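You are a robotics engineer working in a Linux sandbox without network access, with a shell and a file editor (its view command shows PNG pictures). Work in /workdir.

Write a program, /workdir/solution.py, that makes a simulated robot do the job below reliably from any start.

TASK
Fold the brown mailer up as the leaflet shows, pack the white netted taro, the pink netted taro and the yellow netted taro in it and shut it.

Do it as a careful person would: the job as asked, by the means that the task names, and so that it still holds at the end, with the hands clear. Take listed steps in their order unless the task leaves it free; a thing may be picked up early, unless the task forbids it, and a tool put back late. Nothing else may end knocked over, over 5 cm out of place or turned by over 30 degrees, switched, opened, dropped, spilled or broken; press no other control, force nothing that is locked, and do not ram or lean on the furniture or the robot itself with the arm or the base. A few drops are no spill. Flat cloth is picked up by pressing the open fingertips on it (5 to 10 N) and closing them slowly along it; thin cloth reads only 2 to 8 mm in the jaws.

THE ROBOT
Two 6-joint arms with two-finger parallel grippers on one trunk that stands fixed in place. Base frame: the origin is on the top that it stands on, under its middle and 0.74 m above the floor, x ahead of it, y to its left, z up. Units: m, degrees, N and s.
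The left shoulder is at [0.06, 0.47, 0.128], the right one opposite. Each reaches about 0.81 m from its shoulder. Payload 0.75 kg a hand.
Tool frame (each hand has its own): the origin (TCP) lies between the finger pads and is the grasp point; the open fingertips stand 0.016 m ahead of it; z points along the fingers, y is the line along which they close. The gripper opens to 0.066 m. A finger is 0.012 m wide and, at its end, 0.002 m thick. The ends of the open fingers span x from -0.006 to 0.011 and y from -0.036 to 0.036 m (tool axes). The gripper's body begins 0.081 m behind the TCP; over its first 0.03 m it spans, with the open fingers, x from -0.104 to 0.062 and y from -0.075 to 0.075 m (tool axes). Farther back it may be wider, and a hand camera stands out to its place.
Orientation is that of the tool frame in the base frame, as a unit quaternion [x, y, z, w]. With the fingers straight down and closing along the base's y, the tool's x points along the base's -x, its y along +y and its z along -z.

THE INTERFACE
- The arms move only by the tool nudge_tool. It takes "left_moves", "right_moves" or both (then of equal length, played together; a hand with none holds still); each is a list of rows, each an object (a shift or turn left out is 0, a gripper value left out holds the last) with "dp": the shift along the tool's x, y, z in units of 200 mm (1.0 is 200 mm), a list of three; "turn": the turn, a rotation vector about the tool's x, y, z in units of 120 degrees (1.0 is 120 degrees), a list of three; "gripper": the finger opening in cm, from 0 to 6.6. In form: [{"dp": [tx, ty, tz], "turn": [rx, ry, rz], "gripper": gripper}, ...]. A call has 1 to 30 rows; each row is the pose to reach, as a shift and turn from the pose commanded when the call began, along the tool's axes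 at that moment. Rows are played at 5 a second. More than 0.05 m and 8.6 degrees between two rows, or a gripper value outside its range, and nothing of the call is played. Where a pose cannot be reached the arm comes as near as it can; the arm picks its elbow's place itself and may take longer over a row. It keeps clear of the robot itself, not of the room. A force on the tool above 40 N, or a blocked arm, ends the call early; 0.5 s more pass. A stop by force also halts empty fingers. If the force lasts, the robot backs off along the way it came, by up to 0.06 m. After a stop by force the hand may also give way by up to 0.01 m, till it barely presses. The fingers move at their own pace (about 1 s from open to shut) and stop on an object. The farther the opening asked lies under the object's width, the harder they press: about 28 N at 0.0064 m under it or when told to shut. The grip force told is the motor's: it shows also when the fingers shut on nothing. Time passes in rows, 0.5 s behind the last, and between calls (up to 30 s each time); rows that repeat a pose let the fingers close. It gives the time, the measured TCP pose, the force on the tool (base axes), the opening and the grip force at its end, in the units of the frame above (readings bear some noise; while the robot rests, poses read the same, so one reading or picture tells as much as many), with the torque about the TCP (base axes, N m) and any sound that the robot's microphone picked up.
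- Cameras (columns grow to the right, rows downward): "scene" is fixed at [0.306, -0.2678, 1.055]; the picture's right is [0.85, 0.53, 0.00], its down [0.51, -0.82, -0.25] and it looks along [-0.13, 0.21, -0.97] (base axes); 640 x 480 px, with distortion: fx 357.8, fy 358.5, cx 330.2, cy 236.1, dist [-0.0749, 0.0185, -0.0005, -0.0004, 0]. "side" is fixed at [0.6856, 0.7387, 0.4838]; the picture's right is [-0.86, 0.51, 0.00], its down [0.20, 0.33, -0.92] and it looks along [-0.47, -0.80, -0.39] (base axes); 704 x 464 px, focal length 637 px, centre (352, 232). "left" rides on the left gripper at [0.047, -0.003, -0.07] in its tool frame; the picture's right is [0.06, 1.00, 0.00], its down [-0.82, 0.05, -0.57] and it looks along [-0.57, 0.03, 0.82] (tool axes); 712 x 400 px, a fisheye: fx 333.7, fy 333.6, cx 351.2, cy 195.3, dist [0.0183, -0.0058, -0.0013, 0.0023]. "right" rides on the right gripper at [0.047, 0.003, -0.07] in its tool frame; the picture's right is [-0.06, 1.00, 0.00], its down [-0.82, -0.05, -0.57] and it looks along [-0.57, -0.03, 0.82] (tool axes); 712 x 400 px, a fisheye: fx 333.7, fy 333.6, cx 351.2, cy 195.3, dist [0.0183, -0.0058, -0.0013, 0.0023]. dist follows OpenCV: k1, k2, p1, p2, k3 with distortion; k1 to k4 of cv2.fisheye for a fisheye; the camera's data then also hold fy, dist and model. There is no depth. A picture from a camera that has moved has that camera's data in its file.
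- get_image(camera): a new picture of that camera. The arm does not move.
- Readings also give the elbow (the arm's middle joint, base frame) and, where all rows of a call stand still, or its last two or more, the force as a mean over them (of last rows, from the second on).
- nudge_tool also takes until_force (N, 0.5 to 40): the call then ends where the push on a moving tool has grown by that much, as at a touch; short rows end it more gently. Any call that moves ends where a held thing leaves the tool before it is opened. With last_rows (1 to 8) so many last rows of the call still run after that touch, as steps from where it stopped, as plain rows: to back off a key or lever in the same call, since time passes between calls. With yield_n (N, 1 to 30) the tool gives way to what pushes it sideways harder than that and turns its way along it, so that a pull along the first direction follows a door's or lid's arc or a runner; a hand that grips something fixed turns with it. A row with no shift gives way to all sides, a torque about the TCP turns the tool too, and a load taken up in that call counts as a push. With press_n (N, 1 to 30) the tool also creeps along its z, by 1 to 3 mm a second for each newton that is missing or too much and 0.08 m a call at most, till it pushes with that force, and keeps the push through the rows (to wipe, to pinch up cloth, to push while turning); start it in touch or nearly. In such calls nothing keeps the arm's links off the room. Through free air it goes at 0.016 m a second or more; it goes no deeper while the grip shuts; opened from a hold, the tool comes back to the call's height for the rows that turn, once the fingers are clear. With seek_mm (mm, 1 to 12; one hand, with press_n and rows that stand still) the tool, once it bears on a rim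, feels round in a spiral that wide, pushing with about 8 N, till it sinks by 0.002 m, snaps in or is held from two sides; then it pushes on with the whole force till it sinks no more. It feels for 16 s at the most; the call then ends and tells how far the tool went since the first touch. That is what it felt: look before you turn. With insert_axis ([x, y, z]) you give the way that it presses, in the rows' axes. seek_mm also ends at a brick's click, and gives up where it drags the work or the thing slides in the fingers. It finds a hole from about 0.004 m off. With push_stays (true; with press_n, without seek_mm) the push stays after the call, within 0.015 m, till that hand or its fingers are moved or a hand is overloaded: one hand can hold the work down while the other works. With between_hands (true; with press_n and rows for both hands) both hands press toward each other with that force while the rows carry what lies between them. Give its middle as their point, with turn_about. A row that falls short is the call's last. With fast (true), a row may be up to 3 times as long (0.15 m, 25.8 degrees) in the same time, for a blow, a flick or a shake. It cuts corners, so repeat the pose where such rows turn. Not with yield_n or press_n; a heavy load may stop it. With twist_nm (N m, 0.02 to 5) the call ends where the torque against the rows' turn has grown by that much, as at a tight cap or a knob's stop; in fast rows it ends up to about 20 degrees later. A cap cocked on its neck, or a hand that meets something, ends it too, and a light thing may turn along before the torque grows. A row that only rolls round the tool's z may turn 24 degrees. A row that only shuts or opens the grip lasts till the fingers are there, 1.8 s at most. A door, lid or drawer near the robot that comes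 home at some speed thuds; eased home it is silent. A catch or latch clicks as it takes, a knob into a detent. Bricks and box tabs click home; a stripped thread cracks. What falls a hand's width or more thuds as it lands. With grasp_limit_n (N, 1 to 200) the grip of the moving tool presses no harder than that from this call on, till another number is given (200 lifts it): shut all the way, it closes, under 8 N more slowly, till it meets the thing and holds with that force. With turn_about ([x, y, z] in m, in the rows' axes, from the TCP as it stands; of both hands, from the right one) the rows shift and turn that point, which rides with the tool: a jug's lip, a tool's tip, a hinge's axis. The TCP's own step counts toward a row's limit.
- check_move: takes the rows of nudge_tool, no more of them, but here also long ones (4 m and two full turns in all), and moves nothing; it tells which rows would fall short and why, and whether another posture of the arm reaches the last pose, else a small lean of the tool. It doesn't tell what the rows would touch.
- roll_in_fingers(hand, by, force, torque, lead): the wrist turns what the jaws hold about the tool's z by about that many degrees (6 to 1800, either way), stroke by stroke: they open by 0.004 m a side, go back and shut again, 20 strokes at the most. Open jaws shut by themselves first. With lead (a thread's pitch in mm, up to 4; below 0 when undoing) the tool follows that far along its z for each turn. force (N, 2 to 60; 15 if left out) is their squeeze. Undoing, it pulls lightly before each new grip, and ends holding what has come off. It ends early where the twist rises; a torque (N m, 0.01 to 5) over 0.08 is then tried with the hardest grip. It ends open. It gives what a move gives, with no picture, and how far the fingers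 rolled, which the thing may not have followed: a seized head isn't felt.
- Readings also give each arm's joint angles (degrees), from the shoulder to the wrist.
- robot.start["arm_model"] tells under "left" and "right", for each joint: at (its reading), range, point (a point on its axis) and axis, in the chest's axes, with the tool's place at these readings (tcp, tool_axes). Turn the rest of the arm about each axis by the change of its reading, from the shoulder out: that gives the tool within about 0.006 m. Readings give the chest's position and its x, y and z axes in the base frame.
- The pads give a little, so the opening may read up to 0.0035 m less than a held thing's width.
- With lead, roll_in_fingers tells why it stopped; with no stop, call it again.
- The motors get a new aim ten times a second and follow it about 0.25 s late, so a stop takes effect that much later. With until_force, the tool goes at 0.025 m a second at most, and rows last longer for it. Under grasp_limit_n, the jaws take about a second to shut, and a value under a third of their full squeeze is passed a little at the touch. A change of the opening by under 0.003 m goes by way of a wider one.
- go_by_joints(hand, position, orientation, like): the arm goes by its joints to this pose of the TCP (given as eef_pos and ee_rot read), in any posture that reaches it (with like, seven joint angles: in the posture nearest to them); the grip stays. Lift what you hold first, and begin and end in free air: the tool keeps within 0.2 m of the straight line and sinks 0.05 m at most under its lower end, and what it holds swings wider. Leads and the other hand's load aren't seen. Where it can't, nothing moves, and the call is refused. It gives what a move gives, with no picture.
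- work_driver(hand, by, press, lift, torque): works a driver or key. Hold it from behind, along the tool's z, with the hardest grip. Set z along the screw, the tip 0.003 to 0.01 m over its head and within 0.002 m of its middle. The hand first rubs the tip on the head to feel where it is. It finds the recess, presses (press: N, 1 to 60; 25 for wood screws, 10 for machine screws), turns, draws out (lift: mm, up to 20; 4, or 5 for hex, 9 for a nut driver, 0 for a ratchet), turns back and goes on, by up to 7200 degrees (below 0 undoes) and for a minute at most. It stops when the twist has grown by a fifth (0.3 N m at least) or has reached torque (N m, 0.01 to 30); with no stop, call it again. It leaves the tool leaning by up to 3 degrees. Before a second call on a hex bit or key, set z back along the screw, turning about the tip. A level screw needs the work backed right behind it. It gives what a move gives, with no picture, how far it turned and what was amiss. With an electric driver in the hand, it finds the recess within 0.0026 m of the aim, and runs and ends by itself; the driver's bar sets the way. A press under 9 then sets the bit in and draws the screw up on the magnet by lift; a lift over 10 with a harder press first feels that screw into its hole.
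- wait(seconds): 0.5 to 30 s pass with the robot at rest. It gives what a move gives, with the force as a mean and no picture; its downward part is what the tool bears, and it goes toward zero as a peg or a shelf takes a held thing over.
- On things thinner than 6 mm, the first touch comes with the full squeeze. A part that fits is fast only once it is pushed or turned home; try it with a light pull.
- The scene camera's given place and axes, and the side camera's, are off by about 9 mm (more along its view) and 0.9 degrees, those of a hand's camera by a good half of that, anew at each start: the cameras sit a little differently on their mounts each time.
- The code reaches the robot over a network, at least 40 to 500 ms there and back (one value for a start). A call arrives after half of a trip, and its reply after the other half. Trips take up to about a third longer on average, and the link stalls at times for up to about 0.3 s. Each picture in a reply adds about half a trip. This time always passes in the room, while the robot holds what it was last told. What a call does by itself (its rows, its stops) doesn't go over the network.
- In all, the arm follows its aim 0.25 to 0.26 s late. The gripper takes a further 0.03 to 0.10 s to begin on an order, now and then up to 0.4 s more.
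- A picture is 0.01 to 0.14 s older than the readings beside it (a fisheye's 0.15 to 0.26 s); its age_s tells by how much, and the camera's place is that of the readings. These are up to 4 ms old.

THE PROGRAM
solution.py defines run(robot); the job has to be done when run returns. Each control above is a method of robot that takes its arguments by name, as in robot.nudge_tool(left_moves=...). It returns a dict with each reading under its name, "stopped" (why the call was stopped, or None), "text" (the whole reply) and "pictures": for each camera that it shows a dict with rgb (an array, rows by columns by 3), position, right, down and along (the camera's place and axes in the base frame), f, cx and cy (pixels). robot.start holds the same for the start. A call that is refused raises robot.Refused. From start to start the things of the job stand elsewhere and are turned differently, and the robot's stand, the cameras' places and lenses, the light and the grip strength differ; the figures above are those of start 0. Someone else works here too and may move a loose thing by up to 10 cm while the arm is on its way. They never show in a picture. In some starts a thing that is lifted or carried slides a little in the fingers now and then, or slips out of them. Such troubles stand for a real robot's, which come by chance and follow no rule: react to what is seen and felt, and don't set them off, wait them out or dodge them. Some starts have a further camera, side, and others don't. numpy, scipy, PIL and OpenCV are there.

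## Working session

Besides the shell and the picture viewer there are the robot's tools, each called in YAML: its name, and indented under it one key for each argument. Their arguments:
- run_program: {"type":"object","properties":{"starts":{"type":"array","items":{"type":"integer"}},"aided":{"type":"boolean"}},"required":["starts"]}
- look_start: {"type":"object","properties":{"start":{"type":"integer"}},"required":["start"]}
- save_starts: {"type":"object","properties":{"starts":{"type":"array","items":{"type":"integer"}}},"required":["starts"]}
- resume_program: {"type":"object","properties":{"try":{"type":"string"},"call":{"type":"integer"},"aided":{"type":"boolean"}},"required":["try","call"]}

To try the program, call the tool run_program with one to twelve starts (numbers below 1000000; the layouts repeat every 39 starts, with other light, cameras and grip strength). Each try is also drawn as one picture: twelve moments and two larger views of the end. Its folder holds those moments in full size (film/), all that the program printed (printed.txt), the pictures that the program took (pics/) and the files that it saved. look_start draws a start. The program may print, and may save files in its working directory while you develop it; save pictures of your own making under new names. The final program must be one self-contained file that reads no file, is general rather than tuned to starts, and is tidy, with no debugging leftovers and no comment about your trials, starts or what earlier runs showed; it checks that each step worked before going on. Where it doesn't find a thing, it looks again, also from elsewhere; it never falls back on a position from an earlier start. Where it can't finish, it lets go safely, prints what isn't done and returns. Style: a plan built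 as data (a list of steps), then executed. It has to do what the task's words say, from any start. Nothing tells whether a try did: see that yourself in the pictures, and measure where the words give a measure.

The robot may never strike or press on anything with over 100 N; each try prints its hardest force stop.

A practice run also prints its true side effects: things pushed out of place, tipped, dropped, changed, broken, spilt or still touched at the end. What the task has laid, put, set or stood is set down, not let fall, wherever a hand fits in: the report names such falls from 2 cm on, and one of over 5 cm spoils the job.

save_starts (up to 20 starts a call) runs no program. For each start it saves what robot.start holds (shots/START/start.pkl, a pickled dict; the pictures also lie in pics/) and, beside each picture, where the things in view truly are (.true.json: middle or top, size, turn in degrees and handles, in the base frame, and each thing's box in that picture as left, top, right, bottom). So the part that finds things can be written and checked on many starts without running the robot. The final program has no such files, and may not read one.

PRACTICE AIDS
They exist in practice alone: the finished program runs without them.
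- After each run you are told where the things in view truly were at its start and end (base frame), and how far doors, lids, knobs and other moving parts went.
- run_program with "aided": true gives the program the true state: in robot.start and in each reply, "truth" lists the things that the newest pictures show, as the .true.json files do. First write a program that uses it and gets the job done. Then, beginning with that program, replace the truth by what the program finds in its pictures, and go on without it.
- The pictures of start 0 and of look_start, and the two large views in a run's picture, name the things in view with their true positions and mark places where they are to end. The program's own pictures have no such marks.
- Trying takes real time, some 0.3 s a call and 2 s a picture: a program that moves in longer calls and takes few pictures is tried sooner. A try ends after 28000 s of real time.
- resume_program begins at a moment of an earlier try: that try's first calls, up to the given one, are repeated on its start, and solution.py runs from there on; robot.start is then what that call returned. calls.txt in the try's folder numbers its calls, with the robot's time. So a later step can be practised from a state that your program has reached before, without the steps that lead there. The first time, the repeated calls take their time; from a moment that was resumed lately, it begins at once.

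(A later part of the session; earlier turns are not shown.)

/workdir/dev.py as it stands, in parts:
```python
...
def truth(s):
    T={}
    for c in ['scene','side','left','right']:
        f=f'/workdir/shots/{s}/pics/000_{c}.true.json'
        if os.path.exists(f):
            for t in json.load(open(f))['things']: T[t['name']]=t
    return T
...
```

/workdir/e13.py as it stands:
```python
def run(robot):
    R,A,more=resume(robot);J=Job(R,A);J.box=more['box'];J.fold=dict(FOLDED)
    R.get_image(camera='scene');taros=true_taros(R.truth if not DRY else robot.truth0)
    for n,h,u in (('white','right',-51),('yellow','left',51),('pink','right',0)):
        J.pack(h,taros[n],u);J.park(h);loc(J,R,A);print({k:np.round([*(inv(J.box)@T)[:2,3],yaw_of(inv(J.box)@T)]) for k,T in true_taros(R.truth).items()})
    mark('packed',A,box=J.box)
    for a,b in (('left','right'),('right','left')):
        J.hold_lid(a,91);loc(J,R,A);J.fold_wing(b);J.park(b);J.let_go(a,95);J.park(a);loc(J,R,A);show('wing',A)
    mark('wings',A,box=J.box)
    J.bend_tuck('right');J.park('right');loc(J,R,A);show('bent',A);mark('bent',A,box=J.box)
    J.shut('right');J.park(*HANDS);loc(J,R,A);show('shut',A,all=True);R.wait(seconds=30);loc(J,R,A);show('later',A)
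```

resume_program:
  try: "029_start6"
  call: 267
  aided: true

```text
start 6: the program crashed; ended at 550 s after 4 calls; force stops 0; side effects: none; picture: runs/030_start6/film.png
truly, at the start (base frame, m): brown mailer middle [0.242, -0.009, 0.002], turned 87.0 degrees; white netted taro middle [0.17, -0.352, 0.017], turned 163.0 degrees; brown mailer inside top [0.238, -0.009, 0.003], turned 87.0 degrees; pink netted taro middle [0.031, -0.23, 0.017], turned 146.0 degrees; yellow netted taro middle [0.046, 0.275, 0.018], turned 176.0 degrees; brown mailer front wall middle [0.329, -0.014, 0.002], turned to 0.0 degrees (shut 90.0, open 0.0); brown mailer left front ear middle [0.321, -0.134, 0.002], turned to -0.0 degrees (shut 90.0, open 0.0); brown mailer right front ear middle [0.335, 0.105, 0.002], turned to -0.0 degrees (shut 90.0, open 0.0); brown mailer back wall middle [0.154, -0.004, 0.002], turned to -0.0 degrees (shut 90.0, open 0.0); brown mailer left outer wall middle [0.234, -0.139, 0.002], turned to -0.0 degrees (shut 90.0, open 0.0); brown mailer right outer wall middle [0.249, 0.12, 0.002], turned to -0.0 degrees (shut 90.0, open 0.0); brown mailer left wall top middle [0.232, -0.174, 0.002], turned to 0.0 degrees (shut 90.0, open 0.0); brown mailer right wall top middle [0.251, 0.155, 0.002], turned to 0.0 degrees (shut 90.0, open 0.0); brown mailer left back ear middle [0.148, -0.124, 0.002], turned to 0.0 degrees (shut 90.0, open 0.0); brown mailer right back ear middle [0.162, 0.115, 0.002], turned to 0.0 degrees (shut 90.0, open 0.0); brown mailer left inner wall middle [0.23, -0.208, 0.002], turned to 0.0 degrees (shut 90.0, open 0.0)
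truly, at the end (base frame, m): brown mailer middle [0.264, 0.001, 0.002], turned 91.0 degrees; white netted taro middle [0.17, -0.352, 0.017], turned 163.0 degrees; brown mailer inside top [0.26, 0.001, 0.003], turned 91.0 degrees; pink netted taro middle [0.031, -0.23, 0.017], turned 146.0 degrees; yellow netted taro middle [0.046, 0.275, 0.018], turned 176.0 degrees; brown mailer right lid wing middle [0.208, 0.11, 0.12], turned to -0.5 degrees (shut 90.0, open 0.0); brown mailer left lid wing middle [0.211, -0.11, 0.12], turned to -1.3 degrees (shut 90.0, open 0.0); brown mailer left back ear middle [0.235, -0.095, 0.031], turned to 89.5 degrees (shut 90.0, open 0.0); brown mailer left outer wall middle [0.266, -0.097, 0.033], turned to 89.6 degrees (shut 90.0, open 0.0); brown mailer left wall top middle [0.266, -0.094, 0.065], turned to 87.3 degrees (shut 90.0, open 0.0); brown mailer left inner wall middle [0.266, -0.09, 0.034], turned to 92.0 degrees (shut 90.0, open 0.0); brown mailer right wall top middle [0.263, 0.096, 0.065], turned to 87.8 degrees (shut 90.0, open 0.0); brown mailer left front ear middle [0.299, -0.093, 0.033], turned to 89.5 degrees (shut 90.0, open 0.0); brown mailer right outer wall middle [0.263, 0.1, 0.033], turned to 89.6 degrees (shut 90.0, open 0.0); brown mailer right inner wall middle [0.263, 0.092, 0.034], turned to 91.5 degrees (shut 90.0, open 0.0); brown mailer tuck flap middle [0.213, 0.0, 0.202], turned to 0.3 degrees (shut 90.0, open 0.0)
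truly, parts that move: brown mailer front wall turns from 90 (shut) to 0 (open) degrees: 0 at the start, 0 to 86.5 on the way, 86.5 at the end; brown mailer left front ear turns from 90 (shut) to 0 (open) degrees: -0 at the start, -0 to 90.1 on the way, 89.5 at the end; brown mailer right front ear turns from 90 (shut) to 0 (open) degrees: -0 at the start, -0 to 90.1 on the way, 89.5 at the end; brown mailer back wall turns from 90 (shut) to 0 (open) degrees: -0 at the start, -0 to 90.4 on the way, 90.4 at the end; brown mailer left outer wall turns from 90 (shut) to 0 (open) degrees: -0 at the start, -0 to 90.4 on the way, 89.6 at the end; brown mailer right outer wall turns from 90 (shut) to 0 (open) degrees: -0 at the start, -0 to 90.4 on the way, 89.6 at the end; brown mailer left wall top turns from 90 (shut) to 0 (open) degrees: 0 at the start, 0 to 87.3 on the way, 87.3 at the end; brown mailer right wall top turns from 90 (shut) to 0 (open) degrees: 0 at the start, 0 to 87.9 on the way, 87.8 at the end
Traceback (most recent call last):
  File "solution.py", line 663, in run
    J.pack(h,taros[n],u);J.park(h);loc(J,R,A);print({k:np.round([*(inv(J.box)@T)[:2,3],yaw_of(inv(J.box)@T)]) for k,T in true_taros(R.truth).items()})
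    ~~~~~~^^^^^^^^^^^^^^
  File "solution.py", line 508, in pack
    arms.settle(hand)
    ~~~~~~~~~~~^^^^^^
  File "solution.py", line 260, in settle
    self.go({h: [self[h].aim] for h in off})
    ~~~~~~~^^^^^^^^^^^^^^^^^^^^^^^^^^^^^^^^^
  File "solution.py", line 253, in go
    raise Failed('a move was stopped: ' + stopped)
<run_path>.Failed: a move was stopped: stopped in row 1 (right hand): the arm was blocked (arm near the robot's body); the commanded pose is now the measured one
```

```bash
cd /workdir && python dry.py 6 -v 2>&1 | head -5; python - <<'EOF'
import cv2,glob,numpy as np
from dev import *
im=cv2.imread(sorted(glob.glob('runs/030_start6/film/*'))[-1]);cv2.imwrite('v/a.png',cv2.resize(im[150:450,0:400],None,fx=2,fy=2,interpolation=cv2.INTER_CUBIC))
for s in range(39):
    T=truth(s);m=T['brown mailer'];print(s,[round(m['centre'][0]*1e3),round(m['centre'][1]*1e3),round(m['yaw'])],*[(k[0],round(t['centre'][0]*1e3),round(t['centre'][1]*1e3),round(t['yaw'])) for k,t in sorted(T.items()) if k.endswith('taro') and 'goal' not in k])
EOF
```

```text
269 {'right': [38, -24, 43, 8, 88, 57]} 527 191
270 {'right': [38, -9, 55, 8, 62, 55]} 544 81
271 {'right': [38, -9, 55, 8, 62, 55]} 565 81
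273 {'right': [59, 40, -22, 9, 89, 61]} 232 92
274 {'right': [60, 40, -21, 9, 88, 61]} 259 84
0 [207, -14, 57] ('p', 22, -268, -167) ('w', 287, -323, 180) ('y', 166, 330, -168)
1 [250, 28, 62] ('p', 104, -348, -179) ('w', 185, -227, 179) ('y', 266, 283, -177)
2 [255, -71, 71] ('p', 115, -260, -153) ('w', 277, -376, 145) ('y', 217, 283, -131)
3 [204, -49, 53] ('p', 143, -300, -159) ('w', 289, -246, 167) ('y', 292, 206, 161)
4 [210, 25, 97] ('p', 20, -159, 172) ('w', 256, -270, 152) ('y', 154, 281, -175)
5 [197, 126, 83] ('p', 120, -236, -148) ('w', 277, -214, -166) ('y', 216, 404, 175)
6 [242, -9, 87] ('p', 31, -230, 146) ('w', 170, -352, 163) ('y', 46, 275, 176)
7 [194, 28, 112] ('p', 49, -259, 152) ('w', 277, -233, 173) ('y', 284, 383, 163)
8 [232, -49, 76] ('p', 37, -264, -159) ('w', 268, -319, 153) ('y', 213, 312, 157)
9 [168, 29, 116] ('p', 57, -274, 164) ('w', 209, -334, 139) ('y', 101, 312, 171)
10 [277, 10, 118] ('p', 23, -166, 149) ('w', 263, -300, 152) ('y', 77, 286, -137)
11 [213, -15, 58] ('p', 287, -202, -171) ('w', 235, -293, 170) ('y', 272, 270, -153)
12 [239, -16, 103] ('p', 15, -249, -179) ('w', 169, -199, 155) ('y', 276, 207, -143)
13 [301, 25, 95] ('p', 188, -163, 149) ('w', 262, -326, 147) ('y', 182, 261, 158)
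14 [189, 74, 117] ('p', 96, -282, -143) ('w', 245, -187, 166) ('y', 254, 291, -167)
15 [215, 12, 93] ('p', 18, -235, 149) ('w', 263, -312, -157) ('y', 190, 263, 172)
16 [170, -66, 78] ('p', 5, -288, 165) ('w', 219, -407, 147) ('y', 16, 196, -164)
17 [193, 4, 99] ('p', 10, -256, 169) ('w', 147, -263, 175) ('y', -6, 243, -168)
18 [201, 14, 106] ('p', 109, -174, -169) ('w', 267, -258, 139) ('y', 157, 286, 159)
19 [211, 9, 110] ('p', 5, -225, 168) ('w', 280, -223, -164) ('y', 169, 331, -155)
20 [244, 45, 72] ('p', 90, -256, 177) ('w', 295, -163, 161) ('y', 181, 272, -159)
21 [186, 21, 73] ('p', 225, -211, 158) ('w', 92, -335, -163) ('y', 272, 297, 177)
22 [194, 127, 82] ('p', 29, -174, 165) ('w', 188, -180, 160) ('y', 232, 397, 171)
23 [188, 42, 56] ('p', 16, -230, -161) ('w', 259, -184, -171) ('y', 265, 383, -131)
24 [186, -21, 60] ('p', 169, -252, 172) ('w', 279, -256, 139) ('y', 148, 220, -127)
25 [194, -62, 121] ('p', 71, -334, -158) ('w', 200, -315, 164) ('y', 31, 307, -146)
26 [153, -38, 73] ('p', 28, -289, 145) ('w', 173, -304, 136) ('y', 79, 233, -170)
27 [293, 40, 90] ('p', 176, -246, -178) ('w', 275, -207, 177) ('y', 252, 293, 161)
28 [278, 36, 100] ('p', 156, -186, 158) ('w', 285, -236, 175) ('y', 213, 420, 171)
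29 [208, 131, 62] ('p', 29, -135, 165) ('w', 141, -241, 179) ('y', 309, 372, -165)
30 [282, -74, 91] ('p', 81, -258, -180) ('w', 111, -352, 164) ('y', 265, 317, -129)
31 [207, -23, 62] ('p', 114, -343, -155) ('w', 232, -289, 135) ('y', 198, 263, -145)
32 [171, 49, 62] ('p', 3, -231, 162) ('w', 177, -212, 153) ('y', 208, 268, -135)
33 [238, 63, 95] ('p', 57, -273, -163) ('w', 227, -328, 164) ('y', 96, 334, -177)
34 [223, 39, 76] ('p', 163, -226, 164) ('w', 156, -322, 163) ('y', 97, 325, -146)
35 [248, -7, 109] ('p', 78, -265, 150) ('w', 227, -264, 132) ('y', 333, 306, -176)
36 [209, -2, 94] ('p', 44, -248, -146) ('w', 152, -311, 146) ('y', 141, 273, -178)
37 [231, 8, 97] ('p', 130, -211, 171) ('w', 277, -283, -177) ('y', 98, 244, -137)
38 [200, 60, 94] ('p', 24, -232, 175) ('w', 289, -106, 142) ('y', 80, 268, -176)
```

View /workdir/v/a.png

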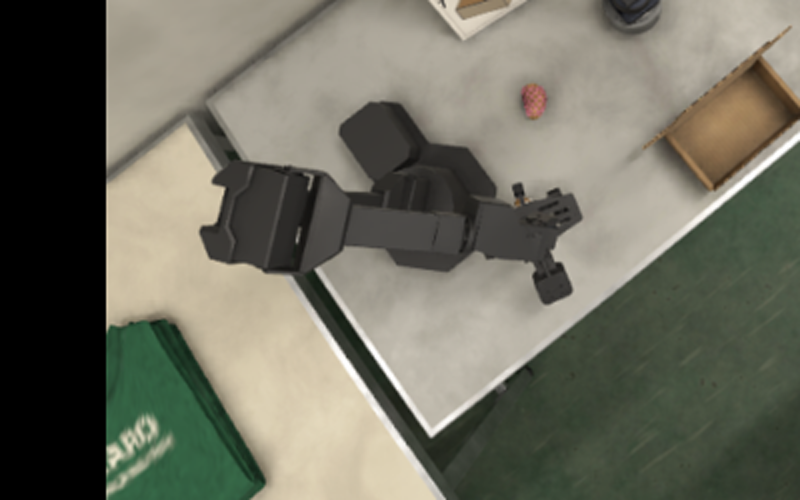

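```bash
cd /workdir; ls; wc -l core.py model.py steps.py devkit.py e13.py; cat core.py
```

```text
cal1.py
core.py
dev.py
devkit.py
dry.py
e1.py
e10.py
e11.py
e12.py
e13.py
e2.py
e3.py
e4.py
e5.py
e6.py
e7.py
e8.py
e9.py
f.txt
fing.py
fing2.py
fit0.pkl
fit0.py
fr1.py
geo0.py
kin0.py
lib0.py
lib1.py
mk.py
mo.py
model.py
mos.py
pics
runs
shots
solution.py
start0
steps.py
v
  318 core.py
   39 model.py
  238 steps.py
   62 devkit.py
   11 e13.py
  668 total
import re

import cv2
import numpy as np
from scipy.spatial.transform import Rotation

# ---------------------------------------------------------------- geometry (mm, 4x4 poses)

HANDS = ('left', 'right')
SIDE = {'left': 1, 'right': -1}
OTHER = {'left': 'right', 'right': 'left'}


class Failed(Exception):
    """A step did not work."""


def sind(a):
    return np.sin(np.radians(a))


def cosd(a):
    return np.cos(np.radians(a))


def rx(a):
    c, s = np.cos(a), np.sin(a)
    return np.array([[1, 0, 0], [0, c, -s], [0, s, c]])


def ry(a):
    c, s = np.cos(a), np.sin(a)
    return np.array([[c, 0, s], [0, 1, 0], [-s, 0, c]])


def rz(a):
    c, s = np.cos(a), np.sin(a)
    return np.array([[c, -s, 0], [s, c, 0], [0, 0, 1]])


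def spin(v):
    return cv2.Rodrigues(np.asarray(v, float).reshape(3, 1))[0]


def rotvec(R):
    return Rotation.from_matrix(R).as_rotvec()


def pose(R=np.eye(3), p=(0, 0, 0)):
    T = np.eye(4)
    T[:3, :3], T[:3, 3] = R, p
    return T


def inv(T):
    return pose(T[:3, :3].T, -T[:3, :3].T @ T[:3, 3])


def apply(T, points):
    return np.asarray(points, float) @ T[:3, :3].T + T[:3, 3]


def about(point, axis, degrees):
    """The turn about a line."""
    R = spin(np.radians(degrees) * np.asarray(axis, float))
    return pose(R, point - R @ np.asarray(point, float))


def shift(x, y, z):
    return pose(p=(x, y, z))


def flat(x, y, yaw):
    return pose(rz(np.radians(yaw)), (x, y, 0))


def yaw_of(T):
    return np.degrees(np.arctan2(T[1, 0], T[0, 0]))


def wrap(degrees, period=360):
    return (degrees + period / 2) % period - period / 2


# ---------------------------------------------------------------- the arms

UPPER_ARM, FOREARM, HAND = np.array([59.55, 0, 300]), 300., 199.7
TOOL = np.array([[0, 0, 1], [0, 1, 0], [-1, 0, 0.]])
LIMITS = np.radians([[-175, 175], [-104, 70], [-88, 88], [-175, 175], [-105, 126], [-175, 175]])
OPEN = 66.


def shoulder(hand):
    return np.array([60, 470 * SIDE[hand], 128.])


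def forward(hand, q):
    R = rz(q[0]) @ ry(q[1])
    elbow = shoulder(hand) + R @ UPPER_ARM
    R = R @ ry(q[2])
    wrist = elbow + R[:, 0] * FOREARM
    R = R @ rx(q[3]) @ ry(q[4]) @ rx(q[5]) @ TOOL
    return pose(R, wrist + R[:, 2] * HAND)


def inverse(hand, T, near=None):
    """The joint angles for a tool pose, or None where it is out of reach."""
    w = T[:3, 3] - T[:3, 2] * HAND - shoulder(hand)
    d, upper = np.linalg.norm(w), np.linalg.norm(UPPER_ARM)
    if not 60 < d < upper + FOREARM - 1:
        return None
    waist, rise = np.arctan2(w[1], w[0]), np.arctan2(w[2], np.hypot(w[0], w[1]))
    b = np.arctan2(UPPER_ARM[2], UPPER_ARM[0]) - rise - np.arccos((upper**2 + d*d - FOREARM**2) / (2*upper*d))
    c = -rise + np.arccos((FOREARM**2 + d*d - upper**2) / (2*FOREARM*d))
    M = (rz(waist) @ ry(c)).T @ T[:3, :3] @ TOOL.T
    pitch, roll, twist = np.arccos(np.clip(M[0, 0], -1, 1)), np.arctan2(M[1, 0], -M[2, 0]), np.arctan2(M[0, 1], M[0, 2])
    ways = [np.array([waist, b, c - b, roll, pitch, twist]),
            np.array([waist, b, c - b, roll + np.pi, -pitch, twist + np.pi])]
    if near is None:
        return ways[0]
    for q in ways:
        q[3::2] += 2*np.pi * np.round((near[3::2] - q[3::2]) / (2*np.pi))
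    return min(ways, key=lambda q: np.abs(q - near).sum())


def joints(hand, reply):
    """The motors' angles in a reply, refined by the more finely read tool position."""
    q = np.radians(np.array(reply[hand + '_joint angles'], float)[[0, 1, 3, 4, 5, 6]])
    q[2] -= np.pi / 2
    if hand == 'left':
        q[[0, 3, 5]] *= -1
    p = forward(hand, q)[:3, 3]
    J = np.array([(forward(hand, q + 1e-5 * e)[:3, 3] - p) / 1e-5 for e in np.eye(6)]).T
    miss = np.array(reply[hand + '_eef_pos']) * 1e3 - p
    return q + J.T @ np.linalg.solve(J @ J.T + 3600 * np.eye(3), miss)


def rows(T, grip, waypoints, step, turn):
    """Short, even steps through waypoints, each a pose or (pose or None, opening)."""
    out = []
    for w in waypoints:
        W, goal = w if isinstance(w, tuple) else (w, grip)
        W = T if W is None else W
        rv, d = rotvec(T[:3, :3].T @ W[:3, :3]), W[:3, 3] - T[:3, 3]
        n = max(1, int(np.ceil(max(np.linalg.norm(d) / step, np.degrees(np.linalg.norm(rv)) / turn) - 1e-6)))
        out += [(pose(T[:3, :3] @ spin(rv * i / n), T[:3, 3] + d * i / n), grip + (goal - grip) * i / n)
                for i in range(1, n + 1)]
        T, grip = W, goal
    return out


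class Arm:
    """One arm: its calibration, its aim, and a model of the play that friction leaves in its joints."""

    def __init__(self, hand, reply):
        self.hand = hand
        self.offset = np.zeros(6)       # true angle minus read angle
        self.sag = np.zeros(6)          # read angle minus commanded angle, without friction
        self.way = np.zeros(6)          # side of its play on which each joint lies, -1 to 1
        self.read = joints(hand, reply)
        self.grip = min(OPEN, reply[hand + '_opening'] * 1e3)
        self.pressing = False
        self.halt()

    def halt(self):
        """The command is now the measured pose."""
        self.sent = self.read.copy()
        self.aim = self.true()

    def true(self):
        return forward(self.hand, self.read + self.offset)

    def play(self, q):
        outward = forward(self.hand, q)[:2, 2] @ (np.cos(q[0]), np.sin(q[0]))
        elbow = (ry(q[1]) @ UPPER_ARM)[0]
        return 0.92 * np.radians([0.3, max(0.3, 0.48 + 0.0016 * elbow), 0.43 + 0.2 * outward, 0.22, 0.08, 0.33])

    def commands(self, path):
        """For true poses, the joint commands that lead there and the sides of the play that they take up."""
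        out, way, sent = [], self.way.copy(), self.sent
        at = inverse(self.hand, self.aim, self.read) - self.offset if self.pressing else self.read.copy()
        for T, grip in path:
            q = inverse(self.hand, T, at + self.offset)
            if q is None:
                raise Failed(f'the {self.hand} arm cannot reach {np.round(T[:3, 3])}')
            q = q - self.offset
            moves = np.abs(q - at) > np.radians(0.07)
            way = np.where(moves, np.sign(q - at), way)
            at = np.where(moves, q, at)
            sent = np.where(moves, q - self.sag + self.play(q) * way, sent)
            if (sent < LIMITS[:, 0]).any() or (sent > LIMITS[:, 1]).any():
                raise Failed(f'the {self.hand} arm meets a joint limit {np.round(np.degrees(sent))}')
            out.append((T, grip, sent, way))
        return out

    def observe(self, reply, learn):
        before, self.read = self.read, joints(self.hand, reply)
        if learn and not self.pressing:
            lag, play = self.read - self.sent, self.play(self.read)
            moved = np.abs(self.read - before) > np.radians(0.1)
            self.sag = np.where(moved, lag + play * self.way, np.clip(self.sag, lag - play, lag + play))


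class Arms:
    """Moves the hands along true poses."""

    def __init__(self, robot):
        self.robot, self.reply = robot, robot.start
        self.arm = {h: Arm(h, robot.start) for h in HANDS}

    def __getitem__(self, hand):
        return self.arm[hand]

    def force(self, hand):
        return np.array(self.reply[hand + '_ft_force'])

    def opening(self, hand):
        return self.reply[hand + '_opening'] * 1e3

    def move(self, waypoints, step=30, turn=5.5, rest=0, carrying=False, **options):
        """waypoints: for each hand a list of poses or of (pose, opening). Returns why it was stopped, or None."""
        paths = {h: rows(self[h].aim, self[h].grip, w, step, turn) for h, w in waypoints.items()}
        n = max(map(len, paths.values())) + rest
        paths = {h: p + p[-1:] * (n - len(p)) for h, p in paths.items()}
        for h, p in paths.items():
            self[h].commands(p)
        first = 0
        while first < n:
            plans, moves = {h: self[h].commands(p[first:first + 30]) for h, p in paths.items()}, {}
            for h, plan in plans.items():
                back = inv(forward(h, self[h].sent))
                steps = [(back @ forward(h, sent), grip) for _, grip, sent, _ in plan]
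                moves[h + '_moves'] = [{'dp': (D[:3, 3] / 200).tolist(),
                                        'turn': (np.degrees(rotvec(D[:3, :3])) / 120).tolist(),
                                        'gripper': float(np.clip(grip / 10, 0, 6.6))} for D, grip in steps]
            self.reply = self.robot.nudge_tool(**moves, **options)
            stopped = self.reply['stopped'] or next((k for k in self.reply if 'out of reach' in k), None)
            for h, plan in plans.items():
                self[h].aim, self[h].grip, self[h].sent, self[h].way = plan[-1]
            for h in HANDS:
                self[h].observe(self.reply, h in plans and not stopped)
                if stopped:
                    self[h].halt()
            if stopped and (carrying or 'left the tool' not in stopped):
                return stopped
            row = re.search(r'row (\d+)', stopped or '')
            first += min(int(row[1]), max(1, n - first - 1)) if row else 30
        return None

    def go(self, waypoints, **options):
        stopped = self.move(waypoints, **options)
        if stopped:
            raise Failed('a move was stopped: ' + stopped)

    def settle(self, *hands, within=0.8):
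        for _ in range(3):
            off = [h for h in hands if np.linalg.norm(self[h].true()[:3, 3] - self[h].aim[:3, 3]) > within]
            if not off:
                return
            self.go({h: [self[h].aim] for h in off})

    def postures(self, hand, poses):
        """The postures at the first pose from which the arm can follow all the poses, as (margin, joints)."""
        first, out = inverse(hand, poses[0]), []
        if first is None:
            return out
        for start in (first, first * (1, 1, 1, 1, -1, 1) - np.pi * np.sign(first) * (0, 0, 0, 1, 0, 1)):
            q, margin = start, np.pi
            for T, _ in rows(poses[0], 0, poses, 20, 4):
                before, q = q, inverse(hand, T, q)
                if q is None:
                    return out
                margin = min(margin, (q - LIMITS[:, 0]).min(), (LIMITS[:, 1] - q).min(), 0.6 - np.abs(q - before).max())
            out.append((np.degrees(margin), start))
        return out

    def enter(self, hand, poses):
        """Goes to the first of the poses, which lies in free air, in a posture that suits them all."""
        arm = self[hand]
        ways = self.postures(hand, [arm.aim] + poses)
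        if any(margin > 6 and np.abs(q - arm.read).max() < 1 for margin, q in ways):
            return self.go({hand: poses[:1]}, step=38, turn=6.5)
        margin, q = max(self.postures(hand, poses), key=lambda way: way[0], default=(0, None))
        if margin < 3:
            raise Failed(f'the {hand} arm cannot follow the move from {np.round(poses[0][:3, 3])}')
        self.jump(hand, q)

    def jump(self, hand, q):
        """Goes through free air by the joints; this also sets the command exactly."""
        arm, T = self[hand], forward(hand, q)
        q = q - arm.offset
        M, like = forward(hand, q), q.copy()
        if hand == 'left':
            like[[0, 3, 5]] *= -1
        like = np.insert(np.degrees(like) + (0, 0, 90, 0, 0, 0), 2, 0)
        self.reply = self.robot.go_by_joints(hand=hand, position=(M[:3, 3] / 1e3).tolist(), like=like.tolist(),
                                             orientation=Rotation.from_matrix(M[:3, :3]).as_quat().tolist())
        arm.way, arm.sent, arm.aim = np.sign(q - arm.read), q, T
        arm.observe(self.reply, not self.reply['stopped'])
        if self.reply['stopped']:
            arm.halt()


DOWN = np.array([[0, 1, 0], [1, 0, 0], [0, 0, -1.]])
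MIRROR = np.diag([-1., 1, 1, 1])


def fingers(point, heading, tilt=0, swing=0, across=0, edge=2.7):
    """The tool pose with a fingertip at a point. The fingers close along the heading and point down, tilted toward
    the heading and swung toward the tool's x; across and edge place the point along the tool's y and x."""
    R = rz(np.radians(heading)) @ DOWN @ rx(-np.radians(tilt)) @ ry(np.radians(swing))
    return pose(R, np.asarray(point, float) - R @ (edge, across, 16))


def mirrored(T, side):
    """A tool pose laid out for the mailer's right side, for either side."""
    return T if side > 0 else MIRROR @ T @ np.diag([1., -1, 1, 1])
```

```bash
cd /workdir; cat model.py steps.py devkit.py e13.py
```

```text
# ---------------------------------------------------------------- the mailer
# Its frame has u toward the left arm, v toward the lid and z up. Panels are laid out on the flat blank.

def both(half):
    return half + [(-u, v) for u, v in half[::-1]]


def sided(name, parent, hinge, outline):
    """A panel and its mirror image."""
    return {(name, s): (parent if isinstance(parent, str) else (parent[0], s), (hinge * s, 0, 1.5), (0, -s, 0),
                        [(u * s, v) for u, v in outline][::s]) for s in (1, -1)}


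EAR = [(95, 59), (144, 59), (148, 63), (148, 100.5), (123, 115.5), (95, 117.5)]
PANELS = {      # name: parent, a point of the crease, its axis, outline (anticlockwise)
    'floor': (None, None, None, both([(98.3, -56.5), (98.3, 56.5)])),
    'front': ('floor', (0, -56.5, 1.5), (-1, 0, 0), both([(7, -112), (10, -119), (95, -119), (95, -56.5)])),
    'back': ('floor', (0, 56.5, 1.5), (1, 0, 0), both([(95, 56.5), (95, 119.7)])),
    'lid': ('back', (0, 119.7, 1.5), (1, 0, 0), both([(87, 119.7), (87, 230)])),
    'tuck': ('lid', (0, 230, 1.5), (1, 0, 0), both([(82, 230), (82, 267), (79.3, 277), (72, 284.3), (62, 287)])),
    **sided('front ear', 'front', 95, [(u, -v) for u, v in EAR[::-1]]),
    **sided('back ear', 'back', 95, EAR),
    **sided('wing', 'lid', 87, [(87, 122), (100, 125.5), (112, 132), (122, 141), (132, 153), (141.5, 167), (141.5, 205),
                                (89, 224), (87, 224)]),
    **sided('outer', 'floor', 98.3, [(98.3, -57.2), (161.2, -57.2), (161.2, 57.2), (98.3, 57.2)]),
    **sided('top', ('outer',), 161.2, [(161.2, -55), (168.2, -53.4), (168.2, 53.4), (161.2, 55)]),
    **sided('inner', ('top',), 168.2, [(168.2, -53.4), (229.5, -50.3), (229.5, -38), (232, -37), (232, -19), (229.5, -18),
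                                       (229.5, 18), (232, 19), (232, 37), (229.5, 38), (229.5, 50.3), (168.2, 53.4)]),
}


def panel_poses(fold):
    """For the angles of the creases, what takes each panel from the flat blank to its place."""
    out = {}
    for name, (parent, point, axis, _) in PANELS.items():
        out[name] = out[parent] @ about(point, axis, fold.get(name, 0)) if parent else np.eye(4)
    return out

# ---------------------------------------------------------------- the steps

def wall_turn(sign, angle):
    """Takes a pose laid out at the upright front (-1) or back (+1) wall to the wall's angle."""
    return about((0, 56.5 * sign, 1.5), (sign, 0, 0), angle - 90)


def span(a, b, step=5):
    return np.linspace(a, b, max(1, int(np.ceil(abs(b - a) / step))) + 1)[1:]


class Job:
    def __init__(self, robot, arms):
        self.robot, self.arms = robot, arms
        self.box, self.fold = None, {}

    def at(self, hand, T):
        """A tool pose laid out for the left hand at the mailer, for this hand in the base frame."""
        return self.box @ mirrored(T, SIDE[hand])

    def home(self, hand):
        return fingers((300, 330 * SIDE[hand], 200), 90)

    def park(self, *hands):
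        for hand in hands:
            self.arms.enter(hand, [self.home(hand)])

    def drag(self, goal):
        arms = self.arms
        tip = lambda z: fingers((130, 0, z), 90, 0, 10)
        for hand in HANDS:
            arms.enter(hand, [self.at(hand, tip(120)), self.at(hand, tip(0))])
        arms.go({h: [(self.at(h, tip(14)), 8)] for h in HANDS})
        arms.settle(*HANDS)
        for hand in HANDS:
            arms[hand].pressing = True
        arms.go({h: [self.at(h, tip(-1))] for h in HANDS}, step=5)
        turn, start = wrap(yaw_of(goal) - yaw_of(self.box)), self.box
        path = [pose(rz(np.radians(turn * k)) @ start[:3, :3], start[:3, 3] + (goal - start)[:3, 3] * k)
                for k in span(0, 1, 0.25)]
        arms.go({h: [B @ mirrored(tip(-1), SIDE[h]) for B in path] for h in HANDS}, step=10, turn=3)
        self.box = goal
        arms.go({h: [shift(*(arms[h].aim - arms[h].true())[:2, 3], 0) @ arms[h].aim] for h in HANDS}, step=4)
        for hand in HANDS:
            arms[hand].pressing = False
        arms.go({h: [shift(0, 0, 15) @ arms[h].true(), self.at(h, tip(120))] for h in HANDS})

    def pinch(self, hand, T):
        self.arms.go({hand: [T]})
        self.arms.settle(hand)
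        self.arms.go({hand: [(None, 8)]})
        self.arms.go({hand: [(None, 0)]})

    def let_go(self, hand, back=70, opening=40):
        self.arms.go({hand: [(None, opening)]})
        self.arms.go({hand: [self.arms[hand].aim @ shift(0, 0, -back)]})

    def front_grip(self, hand, angle=88, u=40, swing=-35, height=42):
        return self.at(hand, wall_turn(-1, angle) @ fingers((u, -56.5, height), -90, 0, swing))

    def hold_front(self, hand):
        grip = self.front_grip(hand)
        self.arms.enter(hand, [grip @ shift(0, 0, -90), grip])
        self.arms.go({hand: [(grip @ shift(0, 0, -50), 40)]})
        self.pinch(hand, grip)

    def hold_lid(self, hand, lean):
        def grip(angle):
            return self.at(hand, wall_turn(1, angle) @ fingers((35, 56.5, 160), -90, 0, -12))
        self.arms.enter(hand, [grip(lean) @ shift(0, 0, -95), grip(lean), grip(93)])
        self.arms.go({hand: [(None, OPEN)]})
        self.pinch(hand, grip(lean))
        self.arms.go({hand: [grip(a) for a in span(lean, 93)]}, turn=3)

    def fold_ear(self, hand, sign):
        arms = self.arms

        def tip(angle, gap=3.5, radius=42):
            ear = about((95, 56.5 * sign, 0), (0, 0, -sign), angle)
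            return self.at(hand, fingers(apply(ear, (95 + radius, (56.5 + gap) * sign, 27)), -96 - 6 * sign, 0, -55))
        first = tip(0, 26, 38)
        way = [shift(0, 0, 60) @ first @ shift(0, 0, -50), first @ shift(0, 0, -25), first]
        push = [tip(a) for a in span(-10, 140, 10)]
        arms.enter(hand, way + push)
        arms.go({hand: [(way[1], 0), first]})
        arms.settle(hand)
        arms.go({hand: push}, step=8)
        self.robot.wait(seconds=10)
        arms.go({hand: [tip(a) for a in span(140, 70, 10)] + [tip(70) @ shift(0, 0, -60)]}, step=12)

    def roll_side(self, hand):
        arms, holder = self.arms, OTHER[hand]

        def tip(point, slope, opening=0):
            return self.at(hand, fingers((point[0], -16, point[1]), 0, slope - 90, 0, -opening / 2)), opening
        rise = [tip(flap_point(a, 10, 10, 38), np.interp(a, (20, 60), (40, 50)), np.interp(a, (45, 90), (0, OPEN)))
                for a in span(5, 90, 5)]
        down = []
        for a in span(20, 180, 8):
            top = np.interp(a, (20, 100, 150, 175), (10, 85, 85, 72))
            point = flap_point(90, top, a - top, np.interp(a, (20, 105, 145), (38, 42, 54)))
            slope = np.interp(a, (20, 60, 100, 150), (50, 46, 58, 90))
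            down.append(tip(point, slope, min(OPEN, (np.interp(a, (130, 170), (104, 101.5)) - point[0]) / sind(slope))))
        way = [tip((255, 90), 40), tip((255, 20), 40), tip((208, 20), 40)]
        arms.enter(hand, [T for T, _ in way + rise + down])
        held = arms[holder].aim
        arms.go({holder: [self.box @ about((-98 * SIDE[hand], 0, 0), (0, -SIDE[hand], 0), 9) @ inv(self.box) @ held]}, turn=2)
        arms.go({hand: way[:2]})
        arms.settle(hand)
        arms.go({hand: way[2:]}, step=8)
        arms.go({holder: [held], hand: rise[:1]}, turn=2, step=8)
        arms.go({hand: rise[1:] + down}, step=8)
        self.trace('rolled', hand)
        arms.go({hand: [(None, 0)]}, grasp_limit_n=15)
        self.trace('squeezed', hand)
        arms.go({hand: [(None, 30)]}, grasp_limit_n=200)
        arms.go({hand: [shift(0, 0, 66) @ arms[hand].aim, shift(0, 70 * SIDE[hand], 90) @ arms[hand].aim]})

    def seat(self, hand):
        arms = self.arms

        def tip(z):
            return self.at(hand, fingers((91.5, -20, z), -25, 0, 0))
        arms.enter(hand, [tip(110), tip(60)])
        arms.go({hand: [(tip(74), 0)]})
        arms.settle(hand)
        arms[hand].pressing = True
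        for z in (65, 62.5, 60):
            arms.go({hand: [tip(z)]}, step=2)
            self.trace(f'seat{z}', hand)
        self.robot.wait(seconds=8)
        arms.go({hand: [tip(72)]}, step=4)
        arms[hand].pressing = False
        arms.go({hand: [tip(110)]})

    def taro_grip(self, spot, hand, lean=0):
        """The tool pose round a taro that lies along the v of a frame on the table."""
        return spot @ mirrored(fingers((0, 0, 9), 0, lean, 12), SIDE[hand])

    def pack(self, hand, taro, u):
        arms, lean = self.arms, 10 * np.sign(u) * SIDE[hand]
        goal = self.taro_grip(self.box @ shift(u, 4, 3), hand, lean)
        grips = [self.taro_grip(taro @ flat(0, 0, turn), hand, lean) for turn in (90, -90)]
        grip = min(grips, key=lambda T: np.linalg.norm(rotvec(T[:3, :3].T @ goal[:3, :3])))
        beside = self.taro_grip(self.box @ shift(250 * SIDE[hand], -15, 30), hand, lean)
        carry = [shift(0, 0, 25) @ grip, beside, shift(0, 0, 50) @ beside, goal @ shift(0, 0, -80),
                 goal @ shift(0, 0, -8)]
        arms.enter(hand, [shift(0, 0, 110) @ grip, grip] + carry)
        arms.go({hand: [(shift(0, 0, 45) @ grip, OPEN), grip]})
        arms.settle(hand)
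        arms.go({hand: [(None, 0)]}, grasp_limit_n=15)
        self.trace('gripped', hand)
        width = arms.opening(hand)
        arms.go({hand: carry}, step=20, carrying=True)
        arms.settle(hand)
        arms.go({hand: [goal]}, step=4)
        self.trace('down', hand)
        arms.go({hand: [(None, width + 9)]}, grasp_limit_n=200)
        arms.go({hand: [goal @ shift(0, 0, -80), shift(0, 0, 80) @ beside]}, step=15)

    def fold_wing(self, hand):
        arms = self.arms

        def tip(angle, gap=3.5, radius=42):
            point = apply(about((87, 56.5, 0), (0, 0, -1), angle), (87 + radius, 56.5 + gap, 130))
            return self.at(hand, fingers(point, 90 - np.interp(angle, (60, 150), (0, 25)), 0, 65))
        first = tip(0, 22, 38)
        push = [tip(a) for a in span(-10, 152, 10)]
        arms.enter(hand, [first @ shift(0, 0, -60), first] + push)
        arms.go({hand: [(first, 0)]})
        arms.settle(hand)
        arms.go({hand: push}, step=8)
        self.robot.wait(seconds=12)
        self.trace('wing', hand)
        arms.go({hand: [tip(a) for a in span(152, 80, 10)] + [tip(80) @ shift(0, 0, -60)]}, step=12)
        self.fold['wing', SIDE[hand]] = 90

    def bend_tuck(self, hand):
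        arms = self.arms

        def grip(angle):
            return self.at(hand, about((0, 56.5, 175), (1, 0, 0), angle) @ fingers((30, 56.5, 190), -90, 0, -30))
        arms.enter(hand, [grip(0) @ shift(0, 0, -70)] + [grip(a) for a in span(-20, 100, 20)])
        arms.go({hand: [(None, 50)]})
        self.pinch(hand, grip(0))
        arms.go({hand: [grip(a) for a in span(0, 100)]})
        self.trace('tuck', hand)
        arms.go({hand: [grip(a) for a in span(100, 55)]})
        self.fold['tuck'] = 55
        self.let_go(hand)

    def shut(self, hand):
        arms, holder = self.arms, OTHER[hand]
        def straddle(lid, tuck, gap=0, behind=0):
            P = panel_poses({'back': 90, 'lid': lid, 'tuck': tuck})
            front, rear = apply(P['tuck'], (10, 230 + 36, -gap)), apply(P['lid'], (10, 119.7 + 76, -behind))
            line = front - rear
            tilt = np.degrees(np.arctan2(line[2], -line[1]))
            opening = min(OPEN, np.linalg.norm(line))
            return self.at(hand, fingers(front, -90, tilt, -15, opening / 2)), opening
        way = [straddle(0, 50, 8, 26), straddle(10, 65, 0, 22), straddle(20, 75, 0, 15), straddle(30, 82, 0, 7), straddle(40, 88)]
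        bend = [straddle(46, 97), straddle(52, 106), straddle(57, 110)]
        enter = [straddle(62, 110), straddle(66, 108)]

        def press(lid, tilt):
            point = apply(panel_poses({'back': 90, 'lid': lid})['lid'], (10, 119.7 + 80, 0))
            return self.at(hand, fingers(point, -90, tilt, -15, -OPEN / 2)), OPEN
        down = [press(68, -12), press(74, 0), press(82, 6), press(88, 8)]
        arms.enter(hand, [way[0][0] @ shift(0, 0, -50)] + [T for T, _ in way + bend + enter + down])
        arms.go({hand: [(None, way[0][1]), way[0]]})
        arms.settle(hand)
        arms.go({hand: way[1:]}, step=5, turn=3)
        self.fold.update(lid=40, tuck=88)
        self.trace('over', hand)
        point = (18, 62.5, 32)
        stop = self.at(holder, about(point, (0, 1, 0), 25) @ about(point, (1, 0, 0), -42) @ fingers(point, 180))
        away = [shift(-20, 0, 0) @ stop, shift(-20, 130 * SIDE[holder], 60) @ stop]
        arms.enter(holder, away[::-1] + [stop])
        arms.go({holder: [(away[0], OPEN), stop]})
        arms.settle(holder)
        self.trace('stop', holder)
        for k, part in enumerate((bend, enter, down[:1], down[1:])):
            arms.go({hand: part}, step=5, turn=3)
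            self.trace(f'shut{k}', hand)
            self.robot.get_image(camera='side')
        self.robot.wait(seconds=15)
        self.fold.update(lid=90, tuck=90)
        arms.go({holder: away})
        arms.go({hand: [shift(0, 0, 70) @ arms[hand].aim]}, step=10)


def flap_point(outer, top, inner, along):
    """(u, z) of a point on the outside of the inner wall, for the angles of the side flap's three creases."""
    point = np.array([98.3, 1.5])
    for length, angle in ((62.9, outer), (7, outer + top), (along, outer + top + inner)):
        point = point + length * np.array([cosd(angle), sind(angle)])
    return point + 1.5 * np.array([sind(angle), -cosd(angle)])

# ================================================================ development aids
import pickle, base64, time
SH={'right front ear':'RFe','left front ear':'LFe','right back ear':'RBe','left back ear':'LBe','front wall':'F','back wall':'B','lid':'lid','right outer wall':'Ro','left outer wall':'Lo','right wall top':'Rt','left wall top':'Lt','right inner wall':'Ri','left inner wall':'Li','right lid wing':'Rw','left lid wing':'Lw','tuck flap':'tuck'}
class Counted:
    def __init__(s,r,n=0): s.r=r;s.n=n;s.start=r.start;s.Refused=r.Refused;s.truth=r.start.get('truth');s.last=r.start;s.prev={}
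    def __getattr__(s,k):
        f=getattr(s.r,k)
        def g(**kw):
            s.n+=1;o=f(**kw);s.last=o
            if o.get('truth'): s.truth=o['truth']
            for l in o.get('text','').splitlines():
                if re.search('click|sound|hear|microph|thud|crack',l): print('   #%d'%s.n,l[:150])
            return o
        return g
def true_box(truth):
    F={'front wall':(0,-56.5),'back wall':(0,56.5),'left outer wall':(-98.3,0),'right outer wall':(98.3,0)};a=[];b=[];y=None
    for t in truth:
        if t['name']=='brown mailer': y=np.radians(t['yaw']);a.append(0);b.append(complex(*t['centre'][:2])*1e3)
        elif t['name'][13:] in F: a.append(complex(*F[t['name'][13:]]));b.append(complex(*t['pivot'][:2])*1e3)
    a=np.array(a);b=np.array(b);r=((b-b.mean())*np.conj(a-a.mean())).sum()+(np.exp(1j*y)*4000 if y is not None else 0);r/=abs(r);c=b.mean()-r*a.mean()
    return pose(rz(np.angle(r)),[c.real,c.imag,0])
def show(tag,A,B=None,hs=(),across=0,edge=2.7,all=False):
    o=[];R=A.robot
    for t in R.truth or []:
        n=t['name'];k=SH.get(n[13:],n[13:])
        if n=='brown mailer': k='box';v=f"[{t['centre'][0]*1e3:.0f} {t['centre'][1]*1e3:.0f} {t['centre'][2]*1e3:.0f} y{t['yaw']:.0f} t{t['tilt']}]";ch=R.prev.get(k)!=v
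        elif 'now' in t: v=t['now'];ch=abs(v-R.prev.get(k,0))>0.7 or (all and abs(v)>0.7)
        else: continue
        if ch or (all and k=='box'): R.prev[k]=v;o.append(f'{k}={v}')
    o.sort(key=lambda a:(a[:3]!='box',a))
    for h in hs:
        P=[edge,across,16];tip=apply(inv(B)@A[h].true(),P);aim=apply(inv(B)@A[h].aim,P);f=lambda v,d=0:'('+' '.join(f'{x:.{d}f}' for x in v)+')'
        o.append(f'| {h[0]} {f(tip)} e{f(tip-aim,1)} F{f(B[:3,:3].T@A.force(h))} g{A.opening(h):.0f}')
    print(f"[{tag} #{R.n}]",' '.join(o))
def mark(name,A,**more):
    R=A.robot
    pickle.dump(dict(n=R.n,arm={h:A[h].__dict__ for h in HANDS},reply={k:v for k,v in A.reply.items() if k!='pictures'},more=more),open(f'mark_{name}.pkl','wb'))
def resume(robot):
    S=pickle.loads(base64.b64decode(STATE));R=Counted(robot,S['n']);A=Arms(R)
    for h in HANDS: A[h].__dict__.update(S['arm'][h])
    return R,A,S['more']
DQ6={'left':np.radians([-0.59,-0.01,0.19,1.11,-0.77,1.03]),'right':np.radians([1.99,-0.03,0.43,-2.92,-3.15,0])}
DRY=False
def qs(hand,poses):
    import sys
    q=None
    for T,_ in [(poses[0],0)]+rows(poses[0],0,poses,20,4):
        q=inverse(hand,T,q)
        if q is None or any(np.allclose(T,P,atol=1e-6) for P in poses): print('  qs',np.round(T[:3,3]),None if q is None else np.round(np.degrees(q)),file=sys.stderr)
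def loc(J,R,A):
    if not DRY:
        R.get_image(camera='scene');J.box=true_box(R.truth)
def _trace(J,tag,*hs,**k):
    J.robot.get_image(camera='scene');show(tag,J.arms,J.box,hs,**k)
Job.trace=_trace
Job.last=None
_init=Job.__init__
def _init2(J,*a): _init(J,*a);Job.last=J
Job.__init__=_init2
FOLDED={'front':87,'back':90,**{(n,s):90 for n in('front ear','back ear','outer','top','inner') for s in(1,-1)}}
def true_taros(truth): return {t['name'].split()[0]:flat(t['centre'][0]*1e3,t['centre'][1]*1e3,t['yaw']) for t in truth if t['name'].endswith('netted taro') and 'goal' not in t['name']}
def run(robot):
    R,A,more=resume(robot);J=Job(R,A);J.box=more['box'];J.fold=dict(FOLDED)
    R.get_image(camera='scene');taros=true_taros(R.truth if not DRY else robot.truth0)
    for n,h,u in (('white','right',-51),('yellow','left',51),('pink','right',0)):
        J.pack(h,taros[n],u);J.park(h);loc(J,R,A);print({k:np.round([*(inv(J.box)@T)[:2,3],yaw_of(inv(J.box)@T)]) for k,T in true_taros(R.truth).items()})
    mark('packed',A,box=J.box)
    for a,b in (('left','right'),('right','left')):
        J.hold_lid(a,91);loc(J,R,A);J.fold_wing(b);J.park(b);J.let_go(a,95);J.park(a);loc(J,R,A);show('wing',A)
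    mark('wings',A,box=J.box)
    J.bend_tuck('right');J.park('right');loc(J,R,A);show('bent',A);mark('bent',A,box=J.box)
    J.shut('right');J.park(*HANDS);loc(J,R,A);show('shut',A,all=True);R.wait(seconds=30);loc(J,R,A);show('later',A)
```

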